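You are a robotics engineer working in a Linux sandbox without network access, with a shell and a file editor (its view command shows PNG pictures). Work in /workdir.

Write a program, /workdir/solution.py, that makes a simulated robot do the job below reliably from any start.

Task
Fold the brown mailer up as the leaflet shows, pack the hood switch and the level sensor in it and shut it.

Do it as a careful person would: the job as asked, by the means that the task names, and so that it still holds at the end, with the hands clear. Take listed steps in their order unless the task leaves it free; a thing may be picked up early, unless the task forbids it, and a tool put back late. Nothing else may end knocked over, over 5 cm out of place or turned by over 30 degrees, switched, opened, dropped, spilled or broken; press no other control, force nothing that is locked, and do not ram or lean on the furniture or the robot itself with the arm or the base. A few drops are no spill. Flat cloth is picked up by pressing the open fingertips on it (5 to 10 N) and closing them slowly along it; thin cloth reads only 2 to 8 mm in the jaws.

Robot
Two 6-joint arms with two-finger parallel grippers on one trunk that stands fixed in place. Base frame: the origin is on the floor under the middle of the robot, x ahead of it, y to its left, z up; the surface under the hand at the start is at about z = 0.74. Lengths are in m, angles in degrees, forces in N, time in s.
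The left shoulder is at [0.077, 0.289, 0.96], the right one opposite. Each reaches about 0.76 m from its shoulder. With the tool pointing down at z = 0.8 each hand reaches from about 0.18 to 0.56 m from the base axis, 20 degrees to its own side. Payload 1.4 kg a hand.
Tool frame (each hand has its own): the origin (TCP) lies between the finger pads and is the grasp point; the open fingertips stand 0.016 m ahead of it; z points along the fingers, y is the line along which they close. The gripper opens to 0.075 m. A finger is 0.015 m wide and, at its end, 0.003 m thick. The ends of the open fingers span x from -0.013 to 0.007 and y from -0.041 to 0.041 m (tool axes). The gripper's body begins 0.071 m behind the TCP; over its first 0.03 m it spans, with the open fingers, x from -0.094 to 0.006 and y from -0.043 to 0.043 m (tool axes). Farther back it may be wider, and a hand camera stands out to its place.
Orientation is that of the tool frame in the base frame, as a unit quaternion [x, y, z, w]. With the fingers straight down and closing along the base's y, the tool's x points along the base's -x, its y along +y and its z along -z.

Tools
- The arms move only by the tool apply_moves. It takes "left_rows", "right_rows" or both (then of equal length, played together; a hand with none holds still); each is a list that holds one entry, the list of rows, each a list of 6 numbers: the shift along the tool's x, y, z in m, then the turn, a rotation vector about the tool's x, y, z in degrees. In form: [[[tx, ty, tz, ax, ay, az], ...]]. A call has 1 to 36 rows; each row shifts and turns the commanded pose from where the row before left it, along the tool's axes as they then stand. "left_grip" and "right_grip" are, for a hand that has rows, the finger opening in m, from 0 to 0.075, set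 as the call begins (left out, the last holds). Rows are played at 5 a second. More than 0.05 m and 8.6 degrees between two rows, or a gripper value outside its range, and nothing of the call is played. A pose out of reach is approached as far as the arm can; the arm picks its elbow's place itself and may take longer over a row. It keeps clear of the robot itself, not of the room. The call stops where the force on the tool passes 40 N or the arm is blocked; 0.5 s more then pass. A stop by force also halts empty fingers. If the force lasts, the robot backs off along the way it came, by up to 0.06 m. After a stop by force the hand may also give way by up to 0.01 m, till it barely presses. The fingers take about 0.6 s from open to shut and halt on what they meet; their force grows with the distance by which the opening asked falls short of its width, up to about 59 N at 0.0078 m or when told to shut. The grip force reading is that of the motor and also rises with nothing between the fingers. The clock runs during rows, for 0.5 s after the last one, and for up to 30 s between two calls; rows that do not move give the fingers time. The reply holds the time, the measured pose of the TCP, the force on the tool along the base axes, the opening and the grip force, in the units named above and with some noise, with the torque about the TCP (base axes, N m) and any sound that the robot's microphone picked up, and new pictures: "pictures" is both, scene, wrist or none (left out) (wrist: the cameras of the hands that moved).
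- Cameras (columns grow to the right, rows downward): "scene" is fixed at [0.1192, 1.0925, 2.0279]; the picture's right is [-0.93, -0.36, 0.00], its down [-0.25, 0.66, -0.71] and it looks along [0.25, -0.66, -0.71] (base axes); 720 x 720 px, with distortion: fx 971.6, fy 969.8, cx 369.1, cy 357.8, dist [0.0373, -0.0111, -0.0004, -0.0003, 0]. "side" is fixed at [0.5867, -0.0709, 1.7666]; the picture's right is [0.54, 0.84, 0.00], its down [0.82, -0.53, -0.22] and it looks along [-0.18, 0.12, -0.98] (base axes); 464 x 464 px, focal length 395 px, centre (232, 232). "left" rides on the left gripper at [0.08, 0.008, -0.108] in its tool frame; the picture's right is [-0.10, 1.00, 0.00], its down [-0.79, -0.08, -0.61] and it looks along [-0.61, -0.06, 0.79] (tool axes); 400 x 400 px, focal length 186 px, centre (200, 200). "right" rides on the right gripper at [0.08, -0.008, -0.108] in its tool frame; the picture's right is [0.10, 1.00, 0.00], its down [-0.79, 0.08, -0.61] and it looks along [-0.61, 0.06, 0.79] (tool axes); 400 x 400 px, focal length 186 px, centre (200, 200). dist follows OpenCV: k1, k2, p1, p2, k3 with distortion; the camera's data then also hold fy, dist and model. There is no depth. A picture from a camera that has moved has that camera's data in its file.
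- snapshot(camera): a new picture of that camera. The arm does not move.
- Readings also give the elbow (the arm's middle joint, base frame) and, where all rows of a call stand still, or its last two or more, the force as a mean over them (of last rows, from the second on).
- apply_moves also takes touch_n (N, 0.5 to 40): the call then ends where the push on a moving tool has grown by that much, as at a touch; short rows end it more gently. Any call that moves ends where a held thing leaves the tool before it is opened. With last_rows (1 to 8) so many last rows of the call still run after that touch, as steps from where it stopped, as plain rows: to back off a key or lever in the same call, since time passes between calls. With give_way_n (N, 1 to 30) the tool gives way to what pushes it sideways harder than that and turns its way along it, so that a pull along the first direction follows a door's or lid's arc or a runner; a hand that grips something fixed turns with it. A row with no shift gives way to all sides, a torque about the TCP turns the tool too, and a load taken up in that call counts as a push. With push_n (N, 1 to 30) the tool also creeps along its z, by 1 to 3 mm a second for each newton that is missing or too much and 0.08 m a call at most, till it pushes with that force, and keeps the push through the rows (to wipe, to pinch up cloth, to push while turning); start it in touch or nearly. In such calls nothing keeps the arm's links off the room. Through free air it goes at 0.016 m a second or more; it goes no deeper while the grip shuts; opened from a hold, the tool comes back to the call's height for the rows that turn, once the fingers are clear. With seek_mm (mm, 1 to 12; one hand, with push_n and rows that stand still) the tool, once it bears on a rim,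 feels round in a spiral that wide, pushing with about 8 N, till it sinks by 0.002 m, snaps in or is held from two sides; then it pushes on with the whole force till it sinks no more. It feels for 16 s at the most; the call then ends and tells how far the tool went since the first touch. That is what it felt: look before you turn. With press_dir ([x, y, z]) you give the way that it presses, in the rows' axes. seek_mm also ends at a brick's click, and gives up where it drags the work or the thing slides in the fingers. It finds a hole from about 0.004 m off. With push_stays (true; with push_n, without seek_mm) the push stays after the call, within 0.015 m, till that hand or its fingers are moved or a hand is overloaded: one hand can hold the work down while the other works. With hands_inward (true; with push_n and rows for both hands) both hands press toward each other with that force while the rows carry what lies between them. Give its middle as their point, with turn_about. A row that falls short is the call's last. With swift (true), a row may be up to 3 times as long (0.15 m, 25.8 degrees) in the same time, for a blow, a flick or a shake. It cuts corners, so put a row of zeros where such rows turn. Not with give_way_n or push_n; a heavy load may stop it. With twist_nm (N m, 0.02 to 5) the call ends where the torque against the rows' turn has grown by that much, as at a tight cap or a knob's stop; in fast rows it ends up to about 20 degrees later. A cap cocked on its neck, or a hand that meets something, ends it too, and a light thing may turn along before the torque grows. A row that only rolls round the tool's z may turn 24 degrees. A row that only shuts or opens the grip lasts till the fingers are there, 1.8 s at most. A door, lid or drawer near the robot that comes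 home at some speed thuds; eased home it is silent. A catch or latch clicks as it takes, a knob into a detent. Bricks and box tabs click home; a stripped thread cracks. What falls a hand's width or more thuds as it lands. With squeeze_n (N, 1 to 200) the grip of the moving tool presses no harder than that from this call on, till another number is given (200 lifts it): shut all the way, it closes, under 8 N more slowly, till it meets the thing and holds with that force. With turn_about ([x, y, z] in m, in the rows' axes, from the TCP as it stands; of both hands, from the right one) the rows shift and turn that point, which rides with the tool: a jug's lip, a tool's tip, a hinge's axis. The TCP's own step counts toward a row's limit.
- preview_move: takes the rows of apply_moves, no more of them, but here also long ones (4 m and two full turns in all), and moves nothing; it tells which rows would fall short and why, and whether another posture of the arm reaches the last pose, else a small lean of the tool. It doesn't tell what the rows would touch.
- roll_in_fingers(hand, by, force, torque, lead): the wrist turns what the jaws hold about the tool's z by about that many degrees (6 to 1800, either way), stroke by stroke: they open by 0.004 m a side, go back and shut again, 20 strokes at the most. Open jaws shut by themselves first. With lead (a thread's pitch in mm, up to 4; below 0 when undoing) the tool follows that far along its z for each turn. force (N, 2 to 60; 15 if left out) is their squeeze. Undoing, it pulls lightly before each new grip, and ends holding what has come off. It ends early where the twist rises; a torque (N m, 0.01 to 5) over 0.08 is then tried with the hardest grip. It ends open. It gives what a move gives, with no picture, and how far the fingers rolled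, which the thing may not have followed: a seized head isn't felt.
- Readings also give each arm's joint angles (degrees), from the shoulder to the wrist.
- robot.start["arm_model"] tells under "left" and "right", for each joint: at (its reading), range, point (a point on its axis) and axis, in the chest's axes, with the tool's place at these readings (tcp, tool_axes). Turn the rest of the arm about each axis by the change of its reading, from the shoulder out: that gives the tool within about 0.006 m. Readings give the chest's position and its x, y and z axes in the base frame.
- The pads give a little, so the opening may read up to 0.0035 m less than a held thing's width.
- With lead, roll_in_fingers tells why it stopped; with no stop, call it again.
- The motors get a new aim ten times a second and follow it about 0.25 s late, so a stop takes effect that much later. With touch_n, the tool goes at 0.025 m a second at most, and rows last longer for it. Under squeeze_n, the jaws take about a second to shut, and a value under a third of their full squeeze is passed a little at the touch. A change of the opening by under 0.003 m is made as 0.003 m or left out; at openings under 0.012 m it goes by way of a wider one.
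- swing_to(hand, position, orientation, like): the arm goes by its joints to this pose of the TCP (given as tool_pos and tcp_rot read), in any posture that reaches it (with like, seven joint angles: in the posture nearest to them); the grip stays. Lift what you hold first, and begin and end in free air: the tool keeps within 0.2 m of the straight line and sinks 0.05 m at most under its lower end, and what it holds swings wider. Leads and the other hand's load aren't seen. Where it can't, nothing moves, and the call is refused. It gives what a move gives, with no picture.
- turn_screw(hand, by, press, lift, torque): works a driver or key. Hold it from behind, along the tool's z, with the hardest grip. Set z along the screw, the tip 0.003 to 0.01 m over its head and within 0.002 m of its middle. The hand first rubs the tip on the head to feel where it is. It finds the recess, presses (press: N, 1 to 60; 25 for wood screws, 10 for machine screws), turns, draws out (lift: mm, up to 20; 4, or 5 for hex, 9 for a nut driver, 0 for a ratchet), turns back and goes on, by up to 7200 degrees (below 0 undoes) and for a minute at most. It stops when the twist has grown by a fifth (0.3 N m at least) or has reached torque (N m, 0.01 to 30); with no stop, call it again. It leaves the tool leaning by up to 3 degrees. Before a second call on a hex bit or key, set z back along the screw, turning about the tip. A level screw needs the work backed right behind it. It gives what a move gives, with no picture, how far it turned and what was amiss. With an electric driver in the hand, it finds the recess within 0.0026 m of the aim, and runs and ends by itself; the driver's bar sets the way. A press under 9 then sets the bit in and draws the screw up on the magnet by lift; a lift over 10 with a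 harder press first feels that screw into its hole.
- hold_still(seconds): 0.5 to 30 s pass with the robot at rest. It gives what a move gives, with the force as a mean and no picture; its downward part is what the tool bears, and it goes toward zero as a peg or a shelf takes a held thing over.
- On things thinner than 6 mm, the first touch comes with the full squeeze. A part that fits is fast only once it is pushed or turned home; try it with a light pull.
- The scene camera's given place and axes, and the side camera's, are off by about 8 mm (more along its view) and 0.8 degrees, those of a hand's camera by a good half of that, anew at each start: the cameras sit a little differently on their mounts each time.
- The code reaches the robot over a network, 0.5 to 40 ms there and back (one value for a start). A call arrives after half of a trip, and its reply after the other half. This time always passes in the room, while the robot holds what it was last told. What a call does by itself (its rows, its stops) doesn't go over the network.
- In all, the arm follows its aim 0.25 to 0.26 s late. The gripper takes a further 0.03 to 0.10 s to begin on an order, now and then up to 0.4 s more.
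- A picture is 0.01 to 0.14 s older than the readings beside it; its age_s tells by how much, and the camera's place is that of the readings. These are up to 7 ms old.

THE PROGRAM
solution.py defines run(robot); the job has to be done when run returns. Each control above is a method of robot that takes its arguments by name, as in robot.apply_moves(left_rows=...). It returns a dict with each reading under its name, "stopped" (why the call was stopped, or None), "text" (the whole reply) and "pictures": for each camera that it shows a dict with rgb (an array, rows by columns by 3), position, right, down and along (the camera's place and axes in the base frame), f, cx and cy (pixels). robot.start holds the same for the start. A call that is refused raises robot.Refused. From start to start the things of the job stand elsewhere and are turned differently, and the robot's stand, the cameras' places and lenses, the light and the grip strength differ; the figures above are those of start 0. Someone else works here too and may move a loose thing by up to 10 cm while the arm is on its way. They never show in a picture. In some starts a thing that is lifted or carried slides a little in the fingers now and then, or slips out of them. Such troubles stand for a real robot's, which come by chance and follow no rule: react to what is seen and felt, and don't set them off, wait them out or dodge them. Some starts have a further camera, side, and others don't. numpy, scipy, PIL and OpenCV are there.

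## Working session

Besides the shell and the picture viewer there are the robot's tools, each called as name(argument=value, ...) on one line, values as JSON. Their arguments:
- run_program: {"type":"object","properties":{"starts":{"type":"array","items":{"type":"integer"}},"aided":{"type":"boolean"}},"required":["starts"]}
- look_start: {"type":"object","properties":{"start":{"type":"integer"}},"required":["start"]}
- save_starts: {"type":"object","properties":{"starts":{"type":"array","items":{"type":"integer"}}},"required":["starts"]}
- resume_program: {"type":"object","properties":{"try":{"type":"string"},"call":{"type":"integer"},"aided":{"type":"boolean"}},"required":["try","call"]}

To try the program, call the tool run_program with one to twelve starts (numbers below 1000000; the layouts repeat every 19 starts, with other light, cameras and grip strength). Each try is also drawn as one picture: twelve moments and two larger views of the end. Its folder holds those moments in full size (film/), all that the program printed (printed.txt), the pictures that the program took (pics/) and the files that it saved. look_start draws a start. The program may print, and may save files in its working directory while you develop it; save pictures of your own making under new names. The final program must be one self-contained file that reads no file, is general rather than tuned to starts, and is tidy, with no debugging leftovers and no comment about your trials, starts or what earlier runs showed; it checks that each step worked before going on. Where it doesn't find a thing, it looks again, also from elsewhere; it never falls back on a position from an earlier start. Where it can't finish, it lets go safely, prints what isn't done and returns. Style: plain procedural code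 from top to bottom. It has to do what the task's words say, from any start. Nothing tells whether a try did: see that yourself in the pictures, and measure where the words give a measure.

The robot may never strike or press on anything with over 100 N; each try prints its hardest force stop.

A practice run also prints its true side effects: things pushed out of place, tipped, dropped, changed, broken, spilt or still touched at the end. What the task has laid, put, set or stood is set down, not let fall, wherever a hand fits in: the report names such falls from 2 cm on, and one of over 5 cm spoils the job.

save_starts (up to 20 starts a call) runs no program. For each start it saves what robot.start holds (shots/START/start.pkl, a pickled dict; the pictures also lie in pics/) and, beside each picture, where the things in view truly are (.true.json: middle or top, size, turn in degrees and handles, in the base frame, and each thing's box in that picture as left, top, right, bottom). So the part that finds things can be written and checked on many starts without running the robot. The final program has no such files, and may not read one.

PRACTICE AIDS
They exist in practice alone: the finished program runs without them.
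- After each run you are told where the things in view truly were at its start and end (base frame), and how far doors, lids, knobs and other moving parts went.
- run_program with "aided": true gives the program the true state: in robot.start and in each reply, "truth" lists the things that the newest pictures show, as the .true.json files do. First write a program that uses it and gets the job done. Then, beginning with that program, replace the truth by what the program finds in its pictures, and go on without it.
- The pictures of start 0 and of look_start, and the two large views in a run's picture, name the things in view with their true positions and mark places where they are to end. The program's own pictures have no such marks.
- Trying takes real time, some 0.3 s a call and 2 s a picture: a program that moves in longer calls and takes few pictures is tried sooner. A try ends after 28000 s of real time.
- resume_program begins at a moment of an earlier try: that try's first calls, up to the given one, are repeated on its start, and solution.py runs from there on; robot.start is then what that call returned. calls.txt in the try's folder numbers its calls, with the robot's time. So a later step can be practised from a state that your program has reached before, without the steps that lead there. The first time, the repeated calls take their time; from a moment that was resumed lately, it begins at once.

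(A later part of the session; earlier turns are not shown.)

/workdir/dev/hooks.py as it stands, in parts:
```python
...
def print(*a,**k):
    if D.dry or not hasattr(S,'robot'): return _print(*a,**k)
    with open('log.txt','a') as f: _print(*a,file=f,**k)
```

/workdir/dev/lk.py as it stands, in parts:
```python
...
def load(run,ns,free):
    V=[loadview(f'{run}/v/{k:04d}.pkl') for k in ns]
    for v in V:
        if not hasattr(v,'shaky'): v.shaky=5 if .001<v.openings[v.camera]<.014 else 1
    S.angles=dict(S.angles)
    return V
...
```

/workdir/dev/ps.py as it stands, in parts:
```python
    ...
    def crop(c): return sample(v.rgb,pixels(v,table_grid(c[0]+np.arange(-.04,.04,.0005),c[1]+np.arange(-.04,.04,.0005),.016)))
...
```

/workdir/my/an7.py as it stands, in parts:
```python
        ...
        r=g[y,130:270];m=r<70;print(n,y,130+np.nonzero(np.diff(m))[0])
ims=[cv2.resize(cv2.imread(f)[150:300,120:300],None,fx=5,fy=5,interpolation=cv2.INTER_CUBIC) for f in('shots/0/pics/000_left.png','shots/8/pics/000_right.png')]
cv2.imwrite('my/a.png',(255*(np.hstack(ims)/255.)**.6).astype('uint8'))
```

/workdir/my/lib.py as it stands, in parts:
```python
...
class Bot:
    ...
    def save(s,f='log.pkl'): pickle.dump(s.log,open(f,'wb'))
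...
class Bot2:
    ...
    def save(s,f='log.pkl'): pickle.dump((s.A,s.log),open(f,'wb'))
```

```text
truly, parts that move: brown mailer left front ear turns from 90 (shut) to 0 (open) degrees: -0 at the start, -28.7 to 155.1 on the way, 89.4 at the end; brown mailer right front ear turns from 90 (shut) to 0 (open) degrees: -0 at the start, -29.3 to 152.9 on the way, 89.4 at the end; brown mailer right inner wall turns from 90 (shut) to 0 (open) degrees: -0 at the start, -0 to 108.9 on the way, 84.3 at the end; brown mailer right wall top turns from 90 (shut) to 0 (open) degrees: -0 at the start, -0 to 98.4 on the way, 94.9 at the end; brown mailer right outer wall turns from 90 (shut) to 0 (open) degrees: -0 at the start, -0 to 90.5 on the way, 89.5 at the end; brown mailer front wall turns from 90 (shut) to 0 (open) degrees: 0 at the start, 0 to 92.9 on the way, 89.3 at the end; brown mailer left outer wall turns from 90 (shut) to 0 (open) degrees: -0 at the start, -0 to 90.4 on the way, 89.5 at the end; brown mailer left wall top turns from 90 (shut) to 0 (open) degrees: -0 at the start, -0 to 98.4 on the way, 87.8 at the end
The mailer is folded, packed and shut.

start 180: the program ran to its end; ended at 926 s after 574 calls; force stops 0; side effects: none; picture: runs/128_start180/film.png
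truly, at the start (base frame, m): brown mailer middle [0.463, -0.087, 0.741], turned -104.0 degrees; hood switch middle [0.57, 0.149, 0.748], turned -113.0 degrees; brown mailer inside top [0.467, -0.088, 0.743], turned -104.0 degrees; level sensor middle [0.437, -0.504, 0.748], turned -78.0 degrees; brown mailer right front ear middle [0.365, -0.172, 0.741], turned to -0.0 degrees (shut 90.0, open 0.0); brown mailer right inner wall middle [0.421, -0.259, 0.741], turned to -0.0 degrees (shut 90.0, open 0.0); brown mailer right wall top middle [0.428, -0.23, 0.741], turned to -0.0 degrees (shut 90.0, open 0.0); brown mailer right outer wall middle [0.436, -0.2, 0.741], turned to -0.0 degrees (shut 90.0, open 0.0); brown mailer front wall middle [0.389, -0.069, 0.741], turned to 0.0 degrees (shut 90.0, open 0.0); brown mailer right back ear middle [0.511, -0.208, 0.741], turned to 0.0 degrees (shut 90.0, open 0.0); brown mailer back wall middle [0.537, -0.105, 0.741], turned to -0.0 degrees (shut 90.0, open 0.0); brown mailer right lid wing middle [0.588, -0.216, 0.741], turned to 0.0 degrees (shut 90.0, open 0.0); brown mailer left front ear middle [0.415, 0.034, 0.741], turned to -0.0 degrees (shut 90.0, open 0.0); brown mailer lid middle [0.61, -0.122, 0.741], turned to -0.0 degrees (shut 90.0, open 0.0); brown mailer left outer wall middle [0.49, 0.026, 0.741], turned to -0.0 degrees (shut 90.0, open 0.0); brown mailer left back ear middle [0.56, -0.001, 0.741], turned to 0.0 degrees (shut 90.0, open 0.0)
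truly, at the end (base frame, m): brown mailer middle [0.393, 0.037, 0.742], turned -104.0 degrees; brown mailer inside top [0.397, 0.036, 0.743], turned -104.0 degrees; level sensor middle [0.382, 0.012, 0.752], turned 15.0 degrees; brown mailer right wall top middle [0.373, -0.046, 0.797], turned to 88.9 degrees (shut 90.0, open 0.0); brown mailer left wall top middle [0.413, 0.12, 0.796], turned to 94.9 degrees (shut 90.0, open 0.0); brown mailer right outer wall middle [0.372, -0.049, 0.769], turned to 89.5 degrees (shut 90.0, open 0.0); brown mailer left outer wall middle [0.414, 0.123, 0.769], turned to 89.5 degrees (shut 90.0, open 0.0); brown mailer right front ear middle [0.346, -0.039, 0.768], turned to 89.4 degrees (shut 90.0, open 0.0); brown mailer right lid wing middle [0.376, -0.038, 0.775], turned to 90.4 degrees (shut 90.0, open 0.0); brown mailer left front ear middle [0.386, 0.126, 0.768], turned to 89.4 degrees (shut 90.0, open 0.0); brown mailer left lid wing middle [0.413, 0.111, 0.775], turned to 91.4 degrees (shut 90.0, open 0.0); brown mailer right inner wall middle [0.374, -0.042, 0.77], turned to 90.4 degrees (shut 90.0, open 0.0); brown mailer left inner wall middle [0.413, 0.116, 0.769], turned to 84.3 degrees (shut 90.0, open 0.0); brown mailer right back ear middle [0.4, -0.052, 0.767], turned to 89.4 degrees (shut 90.0, open 0.0); brown mailer left back ear middle [0.44, 0.113, 0.767], turned to 89.8 degrees (shut 90.0, open 0.0); brown mailer lid middle [0.394, 0.037, 0.794], turned to 91.3 degrees (shut 90.0, open 0.0)
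truly, parts that move: brown mailer right front ear turns from 90 (shut) to 0 (open) degrees: -0 at the start, -27.9 to 158.9 on the way, 89.4 at the end; brown mailer right inner wall turns from 90 (shut) to 0 (open) degrees: -0 at the start, -0 to 108 on the way, 90.4 at the end; brown mailer right wall top turns from 90 (shut) to 0 (open) degrees: -0 at the start, -0 to 98.3 on the way, 88.9 at the end; brown mailer right outer wall turns from 90 (shut) to 0 (open) degrees: -0 at the start, -0 to 90.4 on the way, 89.5 at the end; brown mailer front wall turns from 90 (shut) to 0 (open) degrees: 0 at the start, 0 to 92.9 on the way, 89.3 at the end; brown mailer right back ear turns from 90 (shut) to 0 (open) degrees: 0 at the start, -29 to 172 on the way, 89.4 at the end; brown mailer back wall turns from 90 (shut) to 0 (open) degrees: -0 at the start, -0 to 147.3 on the way, 91.1 at the end; brown mailer right lid wing turns from 90 (shut) to 0 (open) degrees: 0 at the start, -1.4 to 163.1 on the way, 90.4 at the end
trying again, since the hinge "left back ear" stands at only -0 degrees
trying again, since the hinge "left back ear" stands at only 0 degrees
The mailer is folded, packed and shut.

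start 187: the program ran to its end; ended at 849 s after 524 calls; force stops 0; side effects: none; picture: runs/128_start187/film.png
truly, at the start (base frame, m): brown mailer middle [0.26, 0.023, 0.741], turned -101.0 degrees; hood switch middle [0.403, 0.282, 0.748], turned -93.0 degrees; brown mailer inside top [0.264, 0.023, 0.743], turned -101.0 degrees; level sensor middle [0.275, -0.333, 0.748], turned -116.0 degrees; brown mailer left outer wall middle [0.282, 0.137, 0.741], turned to -0.0 degrees (shut 90.0, open 0.0); brown mailer right back ear middle [0.314, -0.095, 0.741], turned to 0.0 degrees (shut 90.0, open 0.0); brown mailer left back ear middle [0.353, 0.114, 0.741], turned to 0.0 degrees (shut 90.0, open 0.0); brown mailer left wall top middle [0.287, 0.168, 0.741], turned to -0.0 degrees (shut 90.0, open 0.0); brown mailer right wall top middle [0.233, -0.121, 0.741], turned to -0.0 degrees (shut 90.0, open 0.0); brown mailer right inner wall middle [0.227, -0.15, 0.741], turned to -0.0 degrees (shut 90.0, open 0.0); brown mailer left inner wall middle [0.293, 0.197, 0.741], turned to -0.0 degrees (shut 90.0, open 0.0); brown mailer right outer wall middle [0.238, -0.09, 0.741], turned to -0.0 degrees (shut 90.0, open 0.0); brown mailer right lid wing middle [0.391, -0.1, 0.741], turned to 0.0 degrees (shut 90.0, open 0.0); brown mailer left front ear middle [0.206, 0.142, 0.741], turned to -0.0 degrees (shut 90.0, open 0.0); brown mailer back wall middle [0.335, 0.009, 0.741], turned to -0.0 degrees (shut 90.0, open 0.0); brown mailer left lid wing middle [0.427, 0.09, 0.741], turned to 0.0 degrees (shut 90.0, open 0.0)
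truly, at the end (base frame, m): brown mailer middle [0.411, 0.027, 0.741], turned -88.0 degrees; hood switch middle [0.414, 0.064, 0.751], turned 2.0 degrees; brown mailer inside top [0.415, 0.027, 0.743], turned -88.0 degrees; level sensor middle [0.398, -0.004, 0.751], turned -30.0 degrees; brown mailer left wall top middle [0.407, 0.112, 0.797], turned to 86.8 degrees (shut 90.0, open 0.0); brown mailer right wall top middle [0.414, -0.058, 0.796], turned to 93.9 degrees (shut 90.0, open 0.0); brown mailer left outer wall middle [0.407, 0.116, 0.769], turned to 89.5 degrees (shut 90.0, open 0.0); brown mailer left front ear middle [0.379, 0.111, 0.768], turned to 89.4 degrees (shut 90.0, open 0.0); brown mailer left lid wing middle [0.409, 0.104, 0.775], turned to 90.4 degrees (shut 90.0, open 0.0); brown mailer left inner wall middle [0.407, 0.108, 0.77], turned to 92.5 degrees (shut 90.0, open 0.0); brown mailer right outer wall middle [0.414, -0.061, 0.769], turned to 89.5 degrees (shut 90.0, open 0.0); brown mailer right lid wing middle [0.415, -0.05, 0.775], turned to 89.7 degrees (shut 90.0, open 0.0); brown mailer right inner wall middle [0.414, -0.054, 0.769], turned to 85.4 degrees (shut 90.0, open 0.0); brown mailer left back ear middle [0.435, 0.113, 0.767], turned to 89.4 degrees (shut 90.0, open 0.0); brown mailer right back ear middle [0.441, -0.057, 0.767], turned to 89.5 degrees (shut 90.0, open 0.0); brown mailer lid middle [0.411, 0.027, 0.794], turned to 91.4 degrees (shut 90.0, open 0.0)
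truly, parts that move: brown mailer left outer wall turns from 90 (shut) to 0 (open) degrees: -0 at the start, -0 to 90.6 on the way, 89.5 at the end; brown mailer right back ear turns from 90 (shut) to 0 (open) degrees: 0 at the start, -7 to 172 on the way, 89.5 at the end; brown mailer left back ear turns from 90 (shut) to 0 (open) degrees: 0 at the start, -11.6 to 172 on the way, 89.4 at the end; brown mailer left wall top turns from 90 (shut) to 0 (open) degrees: -0 at the start, -0.3 to 93.5 on the way, 86.8 at the end; brown mailer right wall top turns from 90 (shut) to 0 (open) degrees: -0 at the start, -0 to 99.2 on the way, 93.9 at the end; brown mailer right inner wall turns from 90 (shut) to 0 (open) degrees: -0 at the start, -0 to 110.8 on the way, 85.4 at the end; brown mailer left inner wall turns from 90 (shut) to 0 (open) degrees: -0 at the start, -0.2 to 109.2 on the way, 92.5 at the end; brown mailer right outer wall turns from 90 (shut) to 0 (open) degrees: -0 at the start, -0 to 90.5 on the way, 89.5 at the end
The mailer is folded, packed and shut.

start 190: the program ran to its end; ended at 819 s after 504 calls; force stops 0; side effects: none; picture: runs/128_start190/film.png
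truly, at the start (base frame, m): brown mailer middle [0.441, -0.029, 0.741], turned -88.0 degrees; hood switch middle [0.491, 0.303, 0.748], turned -63.0 degrees; brown mailer inside top [0.445, -0.029, 0.743], turned -88.0 degrees; level sensor middle [0.547, -0.329, 0.748], turned -83.0 degrees; brown mailer left front ear middle [0.363, 0.074, 0.741], turned to -0.0 degrees (shut 90.0, open 0.0); brown mailer right front ear middle [0.37, -0.138, 0.741], turned to -0.0 degrees (shut 90.0, open 0.0); brown mailer front wall middle [0.365, -0.032, 0.741], turned to 0.0 degrees (shut 90.0, open 0.0); brown mailer left wall top middle [0.437, 0.117, 0.741], turned to -0.0 degrees (shut 90.0, open 0.0); brown mailer left inner wall middle [0.436, 0.147, 0.741], turned to -0.0 degrees (shut 90.0, open 0.0); brown mailer left outer wall middle [0.438, 0.087, 0.741], turned to -0.0 degrees (shut 90.0, open 0.0); brown mailer right outer wall middle [0.445, -0.145, 0.741], turned to -0.0 degrees (shut 90.0, open 0.0); brown mailer right wall top middle [0.446, -0.176, 0.741], turned to -0.0 degrees (shut 90.0, open 0.0); brown mailer right inner wall middle [0.447, -0.206, 0.741], turned to -0.0 degrees (shut 90.0, open 0.0); brown mailer left back ear middle [0.513, 0.079, 0.741], turned to 0.0 degrees (shut 90.0, open 0.0); brown mailer right back ear middle [0.52, -0.133, 0.741], turned to 0.0 degrees (shut 90.0, open 0.0); brown mailer back wall middle [0.518, -0.027, 0.741], turned to -0.0 degrees (shut 90.0, open 0.0)
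truly, at the end (base frame, m): brown mailer middle [0.395, 0.047, 0.742], turned -100.0 degrees; hood switch middle [0.4, 0.082, 0.751], turned -11.0 degrees; brown mailer inside top [0.399, 0.046, 0.743], turned -100.0 degrees; level sensor middle [0.382, 0.021, 0.752], turned -39.0 degrees; brown mailer right wall top middle [0.379, -0.037, 0.797], turned to 88.0 degrees (shut 90.0, open 0.0); brown mailer left wall top middle [0.41, 0.131, 0.796], turned to 94.9 degrees (shut 90.0, open 0.0); brown mailer left outer wall middle [0.411, 0.134, 0.769], turned to 89.5 degrees (shut 90.0, open 0.0); brown mailer right outer wall middle [0.379, -0.04, 0.769], turned to 89.5 degrees (shut 90.0, open 0.0); brown mailer right lid wing middle [0.382, -0.029, 0.775], turned to 88.9 degrees (shut 90.0, open 0.0); brown mailer left lid wing middle [0.41, 0.122, 0.775], turned to 91.9 degrees (shut 90.0, open 0.0); brown mailer left front ear middle [0.382, 0.136, 0.768], turned to 89.4 degrees (shut 90.0, open 0.0); brown mailer right inner wall middle [0.38, -0.033, 0.77], turned to 91.3 degrees (shut 90.0, open 0.0); brown mailer left inner wall middle [0.409, 0.127, 0.769], turned to 84.4 degrees (shut 90.0, open 0.0); brown mailer left back ear middle [0.437, 0.126, 0.767], turned to 89.5 degrees (shut 90.0, open 0.0); brown mailer right back ear middle [0.406, -0.042, 0.767], turned to 89.5 degrees (shut 90.0, open 0.0); brown mailer lid middle [0.395, 0.047, 0.794], turned to 91.4 degrees (shut 90.0, open 0.0)
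truly, parts that move: brown mailer left front ear turns from 90 (shut) to 0 (open) degrees: -0 at the start, -29.1 to 144.3 on the way, 89.4 at the end; brown mailer right front ear turns from 90 (shut) to 0 (open) degrees: -0 at the start, -27.7 to 162.9 on the way, 89.4 at the end; brown mailer front wall turns from 90 (shut) to 0 (open) degrees: 0 at the start, -0.1 to 92.9 on the way, 89.3 at the end; brown mailer left wall top turns from 90 (shut) to 0 (open) degrees: -0 at the start, -0 to 99.2 on the way, 94.9 at the end; brown mailer left inner wall turns from 90 (shut) to 0 (open) degrees: -0 at the start, -0 to 102.3 on the way, 84.4 at the end; brown mailer left outer wall turns from 90 (shut) to 0 (open) degrees: -0 at the start, -0 to 90.5 on the way, 89.5 at the end; brown mailer right outer wall turns from 90 (shut) to 0 (open) degrees: -0 at the start, -0 to 90.5 on the way, 89.5 at the end; brown mailer right wall top turns from 90 (shut) to 0 (open) degrees: -0 at the start, -0 to 98.2 on the way, 88 at the end
The mailer is folded, packed and shut.

start 193: the program ran to its end; ended at 826 s after 522 calls; force stops 0; side effects: none; picture: runs/128_start193/film.png
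truly, at the start (base frame, m): brown mailer middle [0.43, 0.027, 0.741], turned -111.0 degrees; hood switch middle [0.494, 0.356, 0.748], turned -81.0 degrees; brown mailer inside top [0.434, 0.026, 0.743], turned -111.0 degrees; level sensor middle [0.462, -0.303, 0.748], turned -89.0 degrees; brown mailer right front ear middle [0.322, -0.044, 0.741], turned to -0.0 degrees (shut 90.0, open 0.0); brown mailer right inner wall middle [0.366, -0.137, 0.741], turned to -0.0 degrees (shut 90.0, open 0.0); brown mailer right wall top middle [0.377, -0.11, 0.741], turned to -0.0 degrees (shut 90.0, open 0.0); brown mailer front wall middle [0.36, 0.055, 0.741], turned to 0.0 degrees (shut 90.0, open 0.0); brown mailer right outer wall middle [0.388, -0.081, 0.741], turned to -0.0 degrees (shut 90.0, open 0.0); brown mailer left front ear middle [0.399, 0.153, 0.741], turned to -0.0 degrees (shut 90.0, open 0.0); brown mailer right back ear middle [0.462, -0.099, 0.741], turned to 0.0 degrees (shut 90.0, open 0.0); brown mailer left outer wall middle [0.473, 0.135, 0.741], turned to -0.0 degrees (shut 90.0, open 0.0); brown mailer left wall top middle [0.484, 0.164, 0.741], turned to -0.0 degrees (shut 90.0, open 0.0); brown mailer left inner wall middle [0.495, 0.192, 0.741], turned to -0.0 degrees (shut 90.0, open 0.0); brown mailer back wall middle [0.502, -0.001, 0.741], turned to -0.0 degrees (shut 90.0, open 0.0); brown mailer right lid wing middle [0.536, -0.118, 0.741], turned to 0.0 degrees (shut 90.0, open 0.0)
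truly, at the end (base frame, m): brown mailer middle [0.399, -0.048, 0.741], turned -80.0 degrees; hood switch middle [0.396, -0.007, 0.751], turned 15.0 degrees; brown mailer inside top [0.403, -0.047, 0.743], turned -80.0 degrees; level sensor middle [0.396, -0.075, 0.751], turned -18.0 degrees; brown mailer right wall top middle [0.414, -0.131, 0.796], turned to 94.2 degrees (shut 90.0, open 0.0); brown mailer left wall top middle [0.384, 0.036, 0.797], turned to 89.5 degrees (shut 90.0, open 0.0); brown mailer right outer wall middle [0.414, -0.135, 0.769], turned to 89.5 degrees (shut 90.0, open 0.0); brown mailer left outer wall middle [0.383, 0.04, 0.769], turned to 89.5 degrees (shut 90.0, open 0.0); brown mailer right front ear middle [0.386, -0.136, 0.768], turned to 89.4 degrees (shut 90.0, open 0.0); brown mailer right lid wing middle [0.413, -0.124, 0.775], turned to 88.8 degrees (shut 90.0, open 0.0); brown mailer left front ear middle [0.356, 0.031, 0.768], turned to 89.4 degrees (shut 90.0, open 0.0); brown mailer left lid wing middle [0.386, 0.029, 0.775], turned to 89.2 degrees (shut 90.0, open 0.0); brown mailer left inner wall middle [0.385, 0.033, 0.77], turned to 89.7 degrees (shut 90.0, open 0.0); brown mailer right inner wall middle [0.413, -0.128, 0.769], turned to 85.0 degrees (shut 90.0, open 0.0); brown mailer left back ear middle [0.411, 0.041, 0.767], turned to 89.5 degrees (shut 90.0, open 0.0); brown mailer right back ear middle [0.44, -0.127, 0.767], turned to 89.6 degrees (shut 90.0, open 0.0)
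truly, parts that move: brown mailer right front ear turns from 90 (shut) to 0 (open) degrees: -0 at the start, -29.5 to 146.5 on the way, 89.4 at the end; brown mailer right inner wall turns from 90 (shut) to 0 (open) degrees: -0 at the start, -0 to 105.3 on the way, 85 at the end; brown mailer right wall top turns from 90 (shut) to 0 (open) degrees: -0 at the start, -0 to 98.3 on the way, 94.2 at the end; brown mailer front wall turns from 90 (shut) to 0 (open) degrees: 0 at the start, 0 to 92.9 on the way, 89.3 at the end; brown mailer right outer wall turns from 90 (shut) to 0 (open) degrees: -0 at the start, -0 to 90.5 on the way, 89.5 at the end; brown mailer left front ear turns from 90 (shut) to 0 (open) degrees: -0 at the start, -28.9 to 158.5 on the way, 89.4 at the end; brown mailer right back ear turns from 90 (shut) to 0 (open) degrees: 0 at the start, -25.4 to 172 on the way, 89.6 at the end; brown mailer left outer wall turns from 90 (shut) to 0 (open) degrees: -0 at the start, -0 to 90.5 on the way, 89.5 at the end
trying again, since the hinge "right wing" stands at only 82 degrees
The mailer is folded, packed and shut.
```

```bash
cd /workdir && cat > dev/inside.py <<'E'
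import sys,json,glob,numpy as np
from PIL import Image,ImageDraw
def inside(run):
    """the last picture taken alone by one hand before the paired ones of the lid"""
    fs=sorted(glob.glob(f'runs/{run}/pics/*.json'));out=[]
    for f in fs:
        if 'true' in f or 'scene' in f or 'side' in f: continue
        j=json.load(open(f));out.append((f,j))
    return out
if __name__=='__main__':
    for f,j in inside(sys.argv[1])[-3:]: print(f,j)
E
python dev/inside.py 128_start168 | cut -c1-500; for s in 164 168 169 174 180; do echo $s; ls runs/128_start$s/pics | grep png | awk -F_ '$1>335' | sed 's/_left.png/l/;s/_right.png/r/' | tr '\n' ' '; echo; done
```

```text
runs/128_start168/pics/685_right.json {'position': [0.2812, -0.1519, 1.0344], 'right': [-0.5566, 0.829, 0.0538], 'down': [0.4523, 0.2481, 0.8566], 'along': [0.6969, 0.5011, -0.5131], 'f': 186.5, 'cx': 200.0, 'cy': 200.0, 'age_s': 0.036}
runs/128_start168/pics/687_left.json {'position': [0.3664, 0.3384, 0.9553], 'right': [0.9921, 0.1252, -0.0096], 'down': [0.0504, -0.327, 0.9437], 'along': [0.115, -0.9367, -0.3306], 'f': 186.5, 'cx': 200.0, 'cy': 200.0, 'age_s': 0.023}
runs/128_start168/pics/688_right.json {'position': [0.385, -0.2697, 0.9506], 'right': [-0.9916, 0.1039, 0.0774], 'down': [0.1031, 0.2708, 0.9571], 'along': [0.0784, 0.957, -0.2792], 'f': 186.5, 'cx': 200.0, 'cy': 200.0, 'age_s': 0.045}
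164
339l 345l 346r 349l 350r 356l 359r 365l 366r 369l 370r 376l 378l 379r 387l 388r 397r 399l 400r 412r 414l 415r 418l 419r 429r 431l 432r 449r 451l 452r 463l 464r 466l 467r 469l 470r 476l 477r 492r 494l 495r 505l 506r 508l 509r 511l 512r 520l 521r 534r 536l 537r 547l 548r 550l 551r 554l 555r 561l 562r 575r 577l 578r 589l 590r 592l 593r 595l 596r 602l 603r 616r 618l 619r 625l 626r 633l 634r 643l 645l 646r 664l 666l 667r 672l 673r 685l 687l 688r 714l 715r 717l 718r 731l 732r 734l 735r 
168
338l 343l 344r 348l 349r 355l 358r 363l 364r 368l 369r 375l 377l 378r 385l 386r 396r 398l 399r 411r 413l 414r 417l 418r 427r 429l 430r 448r 450l 451r 461l 462r 464l 465r 468l 469r 475l 476r 488r 490l 491r 502l 503r 505l 506r 508l 509r 515l 516r 529r 532l 533r 543l 544r 546l 547r 549l 550r 557l 558r 572r 574l 575r 580l 581r 588l 589r 599l 601l 602r 619l 621l 622r 627l 628r 641l 643l 644r 668l 669r 671l 672r 684l 685r 687l 688r 
169
340l 341r 344l 345r 352r 354r 359l 360r 363l 364r 371r 373l 374r 381l 382r 392l 394l 395r 407l 409l 410r 413l 414r 424l 426l 427r 444l 447l 448r 458l 459r 461l 462r 464l 465r 472l 473r 483r 485l 486r 503r 506l 507r 512l 513r 525r 527l 528r 554l 555r 557l 558r 570l 571r 573l 574r 
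174
339l 340r 343l 344r 351l 354r 359l 360r 363l 364r 371l 373l 374r 381l 382r 392r 394l 395r 407r 409l 410r 414l 415r 424r 426l 427r 445r 447l 448r 453l 454r 461l 462r 472l 474l 475r 492l 494l 495r 501l 502r 514l 516l 517r 541l 542r 544l 545r 558l 559r 561l 562r 
180
344r 346l 347r 352l 353r 360l 361r 367l 368r 391l 393l 394r 401l 406l 407r 410l 411r 417r 419r 425l 426r 429l 430r 436r 438l 439r 447l 448r 457l 459l 460r 472l 474l 475r 478l 479r 488l 490l 491r 509l 511l 512r 517l 518r 525l 526r 536r 538l 539r 556r 558l 559r 565l 566r 578r 580l 581r 606l 607r 609l 610r 623l 624r 626l 627r 
```

```bash
cd /workdir && python - <<'E'
from PIL import Image,ImageDraw
L=[(168,'375_left'),(174,'371_left'),(180,'436_right'),(169,'371_right'),(169,'554_left'),(169,'557_left'),(169,'570_left'),(169,'573_left'),(164,'492_right'),(164,'494_left'),(164,'495_right'),(164,'575_right')]
s=360;W=Image.new('RGB',(4*s,3*s))
for i,(r,n) in enumerate(L):
    im=Image.open(f'runs/128_start{r}/pics/{n}.png').convert('RGB')
    if 4<=i<8: im=im.crop((90,30,290,230))
    im=im.resize((s,s),Image.LANCZOS);ImageDraw.Draw(im).text((3,3),f'{r} {n}',fill='red');W.paste(im,(i%4*s,i//4*s))
W.save('/tmp/s.png')
E
cat src/30_sight.py | sed -n '/^def fit/,$p'; cat dev/off.py
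```

```text
def fit(views, doubts, reaches):
    """Fits the mailer's place and hinges to its edges, within these doubts; tells what share of them fits."""
    sizes = np.r_[0.01, 0.01, 3, [doubts.get(name, 0.4 if name in S.fixed else 3) for name in NAMES]]
    gone = np.zeros(len(sizes))
    for reach in reaches:
        frames, parts, used = frames_of(S.M, S.angles), [], []
        swings = [twists(tf(T, point), T[:3, :3] @ axis) for (point, axis), T in zip(HINGES.values(), frames)]
        moves = np.hstack([loose(S.M[:3, 3], 1, 1)[:, [0, 1, 5]]] + swings) * sizes
        for view in views:
            edges = outline(view, frames)
            if len(edges.panel):
                offset, weight, leverage = measure(view, edges, reach)
                follows = np.c_[np.ones((len(offset), 3)), HANGS[edges.panel]]
                parts.append((leverage @ moves * follows, offset, weight, leverage))
                used.append(view)
        if not used:
            return 0
        step, fits = solve(used, parts, gone, reach / 6)
        gone += step
        S.M = on_table(*(spot_of(S.M) + (step * sizes)[:3]))
        S.angles = {name: S.angles[name] + change for name, change in zip(NAMES, (step * sizes)[3:])}
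    return fits.mean()


def agreement(views, angles):
    """How well the mailer with these angles explains the pictures, by its edges and by the card that it covers."""
    frames, total = frames_of(S.M, angles), 0
    for view in views:
        edges = outline(view, frames)
        if len(edges.panel):
            steps, strength = edge_profiles(view, edges, 2)
            shown = (np.tanh(strength) * (1 - (steps / 3) ** 2)).max(1)
            total += (shown - np.where(edges.backed, 0.3, 0.45)).sum()
        total += np.isfinite(hits(view, frames, GRID)[0]) @ view.card[GRID[:, 1], GRID[:, 0]] * 0.3
    return total


def scan(views, name):
    """The angles that explain the pictures best if this hinge has moved, or the whole side wall with this top."""
    if name.endswith('top'):
        tries = [dict(zip(side_hinges(name.split()[0]), shape)) for shape in SIDE_SHAPES]
    else:
        most = 50 if name == 'base' else 135
        tries = [{name: a} for a in S.angles[name] + np.arange(-150, 150, 3) if -25 < a < most]
    return max([{**S.angles, **angles} for angles in tries],
               key=lambda angles: agreement(views, angles) - min(abs(angles[name] - S.angles[name]), 30) / 10)
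"""Offline helpers."""
import sys,glob,pickle,os,subprocess;sys.path[:0]=['/workdir/dev','/workdir/my']
subprocess.run([sys.executable,'/workdir/build.py','lib'])
exec(compile(open('/workdir/dev/prog.py').read(),'/workdir/dev/prog.py','exec'));exec(compile(open('/workdir/dev/hooks.py').read(),'/workdir/dev/hooks.py','exec'))
np.set_printoptions(precision=3,suppress=True,linewidth=170)
def loadview(f,state=True):
    d=pickle.load(open(f,'rb'));d['rgb']=cv2.imdecode(d['rgb'],1);v=SimpleNamespace(**d);v.file=f
    if state: vars(S).update({k:x for k,x in v.S.items() if x is not None})
    if v.S.get('brown'): develop(v)
    return v
def views(run): return [loadview(f) for f in sorted(glob.glob(f'/workdir/runs/{run}/v/*.pkl'))]
def mont(ims,cols,out='/workdir/my/a.png',size=None,labels=None):
    ims=[np.ascontiguousarray(np.dstack([i]*3) if i.ndim==2 else i).astype(np.uint8) for i in ims]
    if size: ims=[cv2.resize(i,(size,size*i.shape[0]//i.shape[1]),interpolation=cv2.INTER_AREA if size<i.shape[1] else cv2.INTER_CUBIC) for i in ims]
    for i,l in zip(ims,labels or []): cv2.putText(i,str(l),(3,14),0,.45,(255,255,0),1)
    ims+=[0*ims[0]]*(-len(ims)%cols)
    cv2.imwrite(out,np.vstack([np.hstack(ims[k:k+cols]) for k in range(0,len(ims),cols)])[...,::-1])
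def true_eye(v,M,A,reaches=(20,14,9,6,4,3,3)):
    """Camera pose from the picture alone."""
    develop(v);v.pose=M@inv(S.M)@v.pose;F=frames_of(M,A)
    for r in reaches:
        e=outline(v,F);d,w,W=measure(v,e,r);J=np.c_[-W@loose(v.pose[:3,3],.02,5),np.ones(len(d))*.003];x=np.zeros(7)
        for k in range(6): p=J.T*w/((r/6)**2+(d-J@x)**2);x=np.linalg.solve(p@J+np.eye(7),p@d)
        v.pose=moved(v.pose,np.r_[x[:3]*.02,np.radians(x[3:6]*5)])
    v.H=(W.T*w)@W
    return v.pose,np.median(abs(d)),len(d),x[6]*.3
def overlay(v,M,A,k=2,col=((0,0,255),(255,0,0))):
    im=cv2.resize(v.rgb,None,fx=k,fy=k,interpolation=cv2.INTER_CUBIC);e=outline(v,frames_of(M,A))
    for p,b in zip(e.place,e.backed): cv2.circle(im,tuple(int(x) for x in np.round((p+.5)*k-.5)),1,col[int(b)],-1)
    return im
```

View /tmp/s.png

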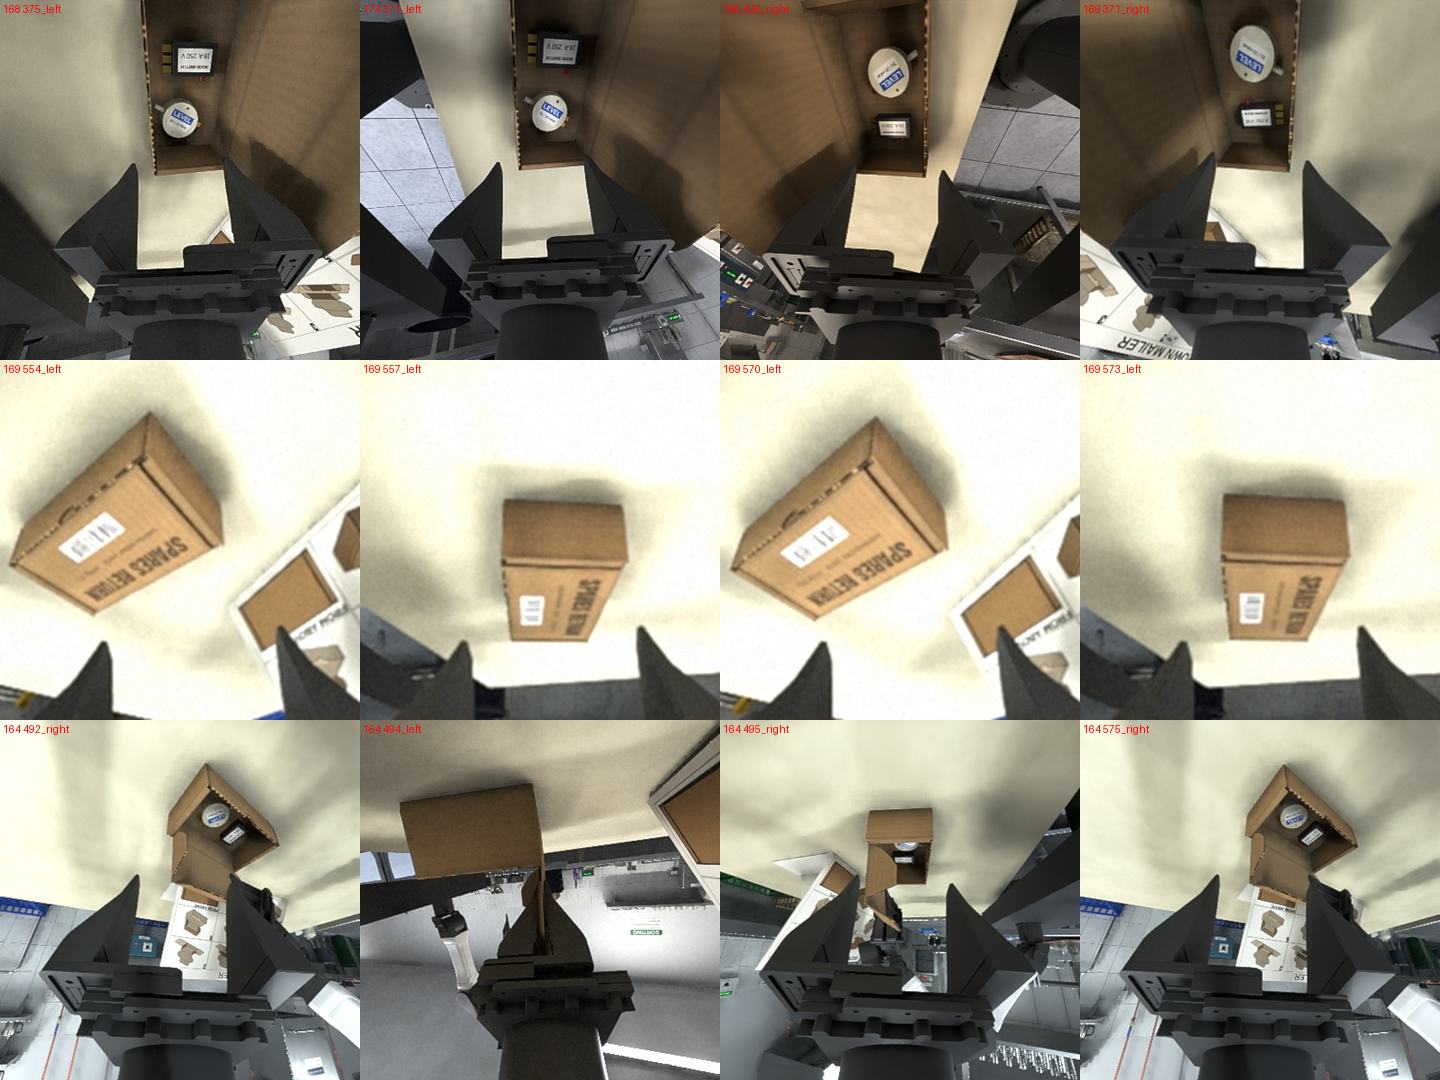

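```bash
cd /workdir && grep -h "^#[0-9]* [0-9]*s \(lid,\)\?[lr]w" runs/1[12][0-9]_*/log.txt | awk '{n=$3; sub(/.*,/,"",n); for(i=1;i<=NF;i++) if($i ~ "^"n"=") printf "%s ",$i}'; echo; cat src/30_sight.py | sed -n '1,/^def fit/p' | head -190
```

```text
lw=24/24 lw=92/90 rw=24/25 rw=89/88 lw=24/25 lw=90/87 rw=24/20 rw=90/90 rw=24/24 rw=89/87 lw=25/25 lw=88/88 lw=25/23 lw=90/87 rw=25/21 rw=90/91 lw=24/26 lw=79/78 lw=96/93 rw=25/25 rw=89/87 rw=25/21 rw=90/87 lw=24/22 lw=89/89 rw=24/21 rw=91/87 lw=24/21 lw=90/89 rw=24/25 rw=81/80 rw=93/92 lw=25/24 lw=90/90 lw=24/25 lw=84/84 lw=95/93 rw=25/25 rw=90/90 lw=24/24 lw=75/75 lw=79/81 lw=87/86 rw=24/26 rw=90/89 rw=24/136 rw=-3/-12 rw=-3/-9 rw=24/27 rw=79/77 rw=97/92 lw=25/24 lw=90/90 rw=24/22 rw=90/89 lw=24/32 lw=90/89 lw=24/20 lw=90/88 rw=24/24 rw=87/88 lw=24/21 lw=88/86 rw=24/24 rw=90/90 lw=24/23 lw=90/90 rw=25/24 rw=91/90 lw=24/24 lw=88/84 rw=24/21 rw=89/89 rw=24/21 rw=83/84 rw=94/96 lw=25/25 lw=91/90 rw=25/26 rw=89/85 lw=25/26 lw=92/91 lw=24/25 lw=90/89 rw=24/25 rw=91/89 rw=24/26 rw=90/85 lw=25/26 lw=89/88 lw=24/25 lw=91/87 rw=24/25 rw=91/91 lw=25/26 lw=89/86 rw=24/25 rw=89/90 rw=24/24 rw=91/89 lw=24/25 lw=90/91 lw=25/26 lw=85/84 lw=96/94 rw=25/25 rw=85/84 lw=24/25 lw=90/91 rw=25/26 rw=90/89 rw=24/25 rw=79/76 rw=95/88 lw=25/26 lw=91/90 lw=24/26 lw=91/91 rw=24/26 rw=90/87 lw=24/24 lw=90/89 rw=25/25 rw=90/91 lw=24/25 lw=90/87 rw=24/25 rw=84/84 rw=93/92 rw=24/26 rw=89/89 lw=25/26 lw=90/90 lw=23/23 lw=91/88 rw=24/25 rw=90/90 rw=24/24 rw=83/81 rw=95/91 lw=24/25 lw=90/89 rw=25/25 rw=88/86 lw=24/25 lw=90/89 lw=24/25 lw=89/87 rw=24/25 rw=90/88 lw=24/26 lw=90/90 rw=24/25 rw=90/90 rw=25/25 rw=91/91 lw=24/26 lw=89/88 lw=24/25 lw=87/87 rw=24/24 rw=90/91 lw=25/26 lw=90/86 rw=24/25 rw=90/88 
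# ---------------------------------------------------------------- pictures

def as_view(camera, picture):
    """A picture with its lens and the hands as they stand."""
    return SimpleNamespace(
        camera=camera, rgb=picture['rgb'], pose=camera_pose(picture),
        focal=np.array([picture['f'], picture.get('fy') or picture['f']]),
        centre=np.array([picture['cx'], picture['cy']]) - 0.5,
        joints={hand: joints(hand) for hand in HANDS},
        openings={hand: opening(hand) for hand in HANDS}, shaky=5 if S.holds.get(camera) else 1)


def snap(camera):
    return as_view(camera, S.robot.snapshot(camera=camera)['pictures'][camera])


def hand_in(view, hand):
    return true_pose(hand, view.joints[hand])


def pixels(view, points):
    """Where points of the room show in the picture."""
    points = tf(inv(view.pose), points)
    return points[..., :2] / np.maximum(points[..., 2:], 0.004) * view.focal + view.centre


def rays(view, places):
    flat = (places - view.centre) / view.focal
    return np.concatenate([flat, np.ones_like(flat[..., :1])], -1) @ view.pose[:3, :3].T


def sample(image, places, outside=0.0):
    """The image's values at a table of pixel places."""
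    return cv2.remap(image, np.float32(np.clip(places, -9, 2000)), None, cv2.INTER_LINEAR, borderValue=(outside,) * 3)


def develop(view):
    """Works out the camera's pose and the layers that the searches read."""
    view.pose, view.gone = hand_in(view, view.camera) @ S.mount[view.camera], np.zeros(6)
    free = np.full(view.rgb.shape[:2], 9, np.float32)
    for hand, count in ((OTHER[view.camera], 8), (view.camera, 6)):
        blocks = [tf(hand_in(view, hand), corners) for corners in hand_blocks(view.openings[hand])[:count]]
        depths = [tf(inv(view.pose), corners)[:, 2].min() for corners in blocks]
        for k in np.argsort(depths)[::-1]:
            if hand == view.camera or depths[k] > 0.02:
                cv2.fillConvexPoly(free, cv2.convexHull(np.int32(pixels(view, blocks[k]))), depths[k])
    view.free = cv2.erode(free, np.ones((7, 7)))
    view.clear = np.float32(view.free > 8)
    red, green, blue = cv2.split(cv2.GaussianBlur(np.float32(view.rgb), (0, 0), 0.7) + 5)
    brown = S.brown.get(view.camera, 0.5)
    view.hue, view.light = np.log(red / blue), np.log((red + green + blue) / 3)
    view.card = np.clip((0.16 - abs(np.minimum(view.hue - brown, (view.hue - brown) / 3))) / 0.08, -view.clear, 1)
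    view.pale = np.float32(blue * np.exp(brown) - red)
    return view


def table_grid(xs, ys, z=0.0):
    return np.stack(np.meshgrid(xs, ys, [TABLE + z], indexing='ij'), -1)[:, :, 0]


def learn_brown(views):
    """The card is the reddest large thing in the middle of the table, whatever a camera's cast."""
    middle = table_grid(np.arange(0.2, 0.6, 0.005), np.arange(-0.3, 0.3, 0.005))
    for camera in {view.camera for view in views}:
        hues = np.ravel([sample(develop(view).hue, pixels(view, middle), np.nan)
                         for view in views if view.camera == camera])
        brown = np.nanpercentile(np.r_[hues, 0.5], 94)
        S.brown[camera] = float(np.median(np.r_[hues[abs(hues - brown) < 0.1], brown]))
    return [develop(view) for view in views]


def search(score, middle, spread, count=3000):
    """The best of ever closer random tries, and its score."""
    dice = np.random.default_rng(0)
    middle, spread = np.array(middle), np.array(spread)
    tries = dice.uniform(-1, 1, (count, len(middle)))
    for width in (0.12, 0.07, 0.04, 0.02, 0.01):
        best = tries[np.argsort(-score(middle + spread * tries))[:10]]
        tries = np.vstack([best, *np.clip(best + width * dice.normal(size=(count // 100,) + best.shape), -1, 1)])
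    scores = score(middle + spread * tries)
    return middle + spread * tries[scores.argmax()], scores.max()


def placed(tries, points):
    """The points of a thing that stands on the table at each x, y, yaw."""
    T = on_table(*tries.T)
    return points @ T[:, :3, :3].transpose(0, 2, 1) + T[:, None, :3, 3]


# ---------------------------------------------------------------- seeing the mailer

def blank_map():
    """Which panel lies at each mm of the flat blank."""
    ids = np.full((512, 512), 255, np.uint8)
    for i, name in enumerate(NAMES):
        cv2.fillPoly(ids, [np.int32(np.round(OUTLINES[name][:, 1::-1] * 1000)) + 256], i)
    return ids


def rim_samples():
    """Points along all outlines: the panel, the point and the outward direction."""
    rows = []
    for i, corners in enumerate(OUTLINES.values()):
        following = np.roll(corners, -1, 0)
        up = Z * np.sign(np.cross(corners, following)[:, 2].sum())
        for a, b in zip(corners, following):
            n = int(np.linalg.norm(b - a) / 0.005)
            rows += [(i, a + (b - a) * (k + 0.5) / n, np.cross(unit(b - a), up)) for k in range(n)]
    return [np.array(column) for column in zip(*rows)]


def hangs_on(name, other):
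    return name is not None and (name == other or hangs_on(PANELS[name][0], other))


SIDE_SHAPES = [(89.5, 88, 91)] + [(outer, *curl) for outer in range(0, 76, 5)
                                  for curl in ((0, 0), (22, 3), (45, 15), (48, 42), (48, 70))]
BLANK = blank_map()
GRID = np.int32(block(range(2, 400, 5), range(2, 300, 5), (0,))[:, :2])
RIM_PANEL, RIM_POINT, RIM_OUT = rim_samples()
HANGS = np.array([[hangs_on(name, other) for other in NAMES] for name in NAMES])


def frames_of(M, angles):
    frames = {None: M}
    for name in NAMES:
        frames[name] = frames[PANELS[name][0]] @ about(*HINGES[name], angles[name])
    return np.array([frames[name] for name in NAMES])


def hits(view, frames, places):
    """The depth at which the ray of each pixel first meets card, and the panel that it meets."""
    start = np.einsum('pji,pj->pi', frames[:, :3, :3], view.pose[:3, 3] - frames[:, :3, 3])[:, None]
    way = rays(view, places) @ frames[:, :3, :3]
    depth = (MID - start[..., 2]) / (way[..., 2] + 1e-9)
    spot = np.int32(np.clip((start + depth[..., None] * way)[..., :2] * 1000 + 256.5, 0, 511))
    depth[(BLANK[spot[..., 0], spot[..., 1]] != np.arange(len(NAMES))[:, None]) | (depth < 0)] = np.inf
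    return depth.min(0), depth.argmin(0)


def outline(view, frames):
    """The edges that should show: panel, point, pixel, direction across, and whether other card lies behind."""
    T = frames[RIM_PANEL]
    point = np.einsum('nij,nj->ni', T[:, :3, :3], RIM_POINT) + T[:, :3, 3]
    out, face = np.einsum('nij,nj->ni', T[:, :3, :3], RIM_OUT), T[:, :3, 2]
    sight = point - view.pose[:3, 3]
    inside = point - 0.0015 * out
    seen = hits(view, frames, pixels(view, inside))[0] > tf(inv(view.pose), inside)[:, 2] - 0.002
    point = point - MID * face * np.sign((sight * face).sum(1) * (sight * out).sum(1))[:, None]
    place = pixels(view, point)
    across = unit(pixels(view, point + 0.001 * np.cross(out, face)) - place)[:, ::-1] * [1, -1]
    across *= np.sign((across * (pixels(view, point + 0.001 * out) - place)).sum(1))[:, None]
    depth, behind = hits(view, frames, place + 3 * across)
    backed = np.isfinite(depth)
    rise = (rays(view, place + 3 * across) * np.minimum(depth, 9)[:, None] - sight) * face
    seen &= ~backed | (abs(rise.sum(1)) > 0.004) | (abs((frames[behind, :3, 2] * face).sum(1)) < 0.9)
    seen &= sample(view.free, place + np.array([-2, 3])[:, None, None] * across).min(0) > abs(sight @ view.pose[:3, 2])
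    return SimpleNamespace(panel=RIM_PANEL[seen], point=point[seen], place=place[seen], across=across[seen],
                           backed=backed[seen])


def edge_profiles(view, edges, reach):
    """How much the picture looks like each edge, from 0 to 1, at every half pixel across it."""
    steps = np.arange(-reach - 2.5, reach + 2.6, 0.5)
    places = edges.place[:, None] + steps[:, None] * edges.across[:, None]
    along = (edges.across[:, ::-1] * [1, -1])[:, None]
    layers = cv2.merge([view.card, view.pale, view.light])
    card, pale, light = sum(sample(layers, places + k * along, np.nan) for k in (-1.5, 0, 1.5)).transpose(2, 0, 1) / 3
    border = (pale[:, 7:-3] - pale[:, 3:-7]) / np.exp(light[:, 10:]) * 9 * np.clip(card[:, :-10] - card[:, 10:], 0, 1)
    shade = abs(light[:, 7:-3] - light[:, 3:-7]) * 9 * np.clip(np.minimum(card[:, :-10], card[:, 10:]) + 0.5, 0, 1)
    strength = np.maximum(border, shade * edges.backed[:, None])
    return steps[5:-5], np.nan_to_num(strength)


def measure(view, edges, reach):
    """Offsets in pixels from the edges to where they show, their weights, and their leverage on a twist."""
    steps, strength = edge_profiles(view, edges, np.ceil(np.max(reach)) + 1)
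    before, at, after = strength[:, :-2], strength[:, 1:-1], strength[:, 2:]
    merit = np.tanh(at) * (at >= before) * (at > after) * np.clip(1 - (steps[1:-1] / (np.c_[reach] + 1)) ** 2, 0, 1)
    best = np.arange(len(merit)), merit.argmax(1)
    before, at, after = before[best], at[best], after[best]
    offset = steps[1:-1][best[1]] + np.clip(0.25 * (after - before) / np.maximum(2 * at - before - after, 1e-6), -1, 1)
    weight = np.tanh(at) ** 2 * (merit[best] > 0.1) * np.where(edges.backed, 0.3, 1)
    slope = np.stack([((pixels(view, edges.point + 1e-5 * e) - edges.place) * edges.across).sum(1) * 1e5
                      for e in np.eye(3)], 1)
    return offset, weight, np.c_[slope, np.cross(edges.point, slope)]


def twists(point, axes):
    """One column for a degree about each axis."""
```

```bash
cd /workdir && python - <<'E'
import glob,re,pickle,numpy as np
rows=[]
for r in sorted(glob.glob('runs/12[0-9]_*')+glob.glob('runs/11[6-9]_*')):
    try: L=open(r+'/log.txt').read().split('\n');M=pickle.load(open(r+'/moves.pkl','rb'))
    except Exception: continue
    for l in L:
        m=re.match(r'#(\d+) \d+s ([lr]w) .*?\[(\S+) (\S+) (\S+)\] e\[(.*?)\].* \2=(\d+)/',l)
        if m and int(m[7])>60:
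            n=int(m[1]);ms=[x for x in M if n-12<x['n']<n and x['who'][1]=='fold_wing'][:4]
            if len(ms)==4:
                s=1 if m[2]=='lw' else -1
                rows.append((int(m[7]),r[5:],m[2],m[3],m[4],m[5],'e[%s]'%m[6],' '.join('%s w%.1f/%.0f'%(str((x['e']*[1000,1000*s,1000]).round().astype(int).tolist()).replace(',',''),x['w']*1000,x['gf']) for x in ms[2:])))
rows.sort()
for x in rows[:14]+rows[20::6]: print(*x)
E
```

```text
75 121_start86 lw 417 20 11 e[2 -1 -0.5] [-2 0 0] w16.9/1 [-3 -1 0] w13.7/0
79 119_start75 lw 416 -14 10 e[-0 -3 -0.1] [-4 -1 -3] w16.3/0 [-3 -1 -3] w11.5/0
79 121_start86 lw 413 19 11 e[1 -2 -0.8] [-3 0 -2] w15.9/0 [-5 -1 -2] w10.9/1
79 121_start88 rw 414 16 -3 e[1 1 0.4] [-2 0 -2] w16.3/0 [-3 -1 -2] w11.4/1
79 122_start90 rw 412 -6 -9 e[-1 3 -0.3] [-5 1 -3] w15.9/1 [-6 1 -4] w11.5/1
81 121_start102 rw 422 9 -9 e[-0 -2 -0.2] [-3 -1 -2] w16.1/0 [-4 -1 -2] w11.2/1
83 121_start98 rw 413 -24 -10 e[-0 -0 0.4] [-4 -1 3] w16.0/1 [-1 -2 2] w11.5/0
83 126_start136 rw 414 -23 -10 e[0 0 0.3] [-2 1 -2] w15.8/0 [-3 0 -2] w11.0/2
84 121_start103 lw 414 -0 9 e[0 -3 -0.4] [-3 1 -1] w14.3/1 [-5 0 -1] w11.4/0
84 122_start99 rw 394 29 -13 e[-0 2 0.1] [0 0 3] w15.9/1 [-1 -1 2] w11.3/0
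85 122_start87 lw 413 -16 9 e[0 -0 0.0] [-3 -1 -1] w15.6/0 [-3 -1 -1] w11.2/1
85 122_start87 rw 392 35 -14 e[-0 1 0.1] [-2 0 0] w16.4/1 [-2 0 -1] w11.7/1
87 121_start86 lw 418 24 11 e[1 -1 -0.6] [-2 0 -1] w16.3/0 [-4 -1 -1] w11.3/1
87 121_start93 rw 386 -55 -14 e[-1 -0 0.2] [-1 1 0] w15.3/1 [1 0 0] w10.4/1
89 119_start71 rw 411 2 -8 e[-0 2 -0.0] [-1 0 -1] w15.9/0 [-3 0 -2] w11.3/1
89 122_start116 lw 418 -7 7 e[-3 -1 -0.4] [-2 0 0] w16.1/1 [-1 -1 0] w10.2/1
90 119_start70 rw 395 42 -13 e[1 -3 -0.0] [-1 2 -1] w16.1/1 [-1 2 0] w11.4/1
90 121_start103 rw 393 51 -12 e[1 -2 -0.1] [-1 1 0] w16.3/1 [-1 0 0] w11.0/2
90 121_start95 rw 403 46 -10 e[-0 -1 0.0] [0 2 -2] w15.0/1 [0 0 -2] w11.6/1
90 122_start89 rw 391 43 -12 e[0 -4 -0.1] [0 0 1] w14.8/1 [-1 0 0] w11.2/1
90 124_start142 rw 397 36 -14 e[-4 1 -0.0] [0 2 -1] w15.2/1 [-2 1 -1] w9.9/2
90 126_start150 rw 389 -51 -15 e[-0 -0 0.1] [-1 0 0] w16.2/1 [1 1 1] w9.9/2
91 122_start104 rw 397 37 -13 e[-2 -0 -0.0] [-1 2 -3] w15.4/1 [-1 0 -4] w11.6/1
91 124_start142 lw 413 -10 9 e[-2 2 -0.2] [-2 0 -4] w14.3/2 [-1 0 -3] w9.6/2
94 121_start98 rw 418 -23 -9 e[1 -1 0.4] [-1 -2 1] w16.3/1 [-2 -2 0] w10.5/1
97 121_start88 rw 409 18 -4 e[0 1 0.2] [-3 1 -3] w16.2/0 [-2 -1 -1] w10.5/1
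```

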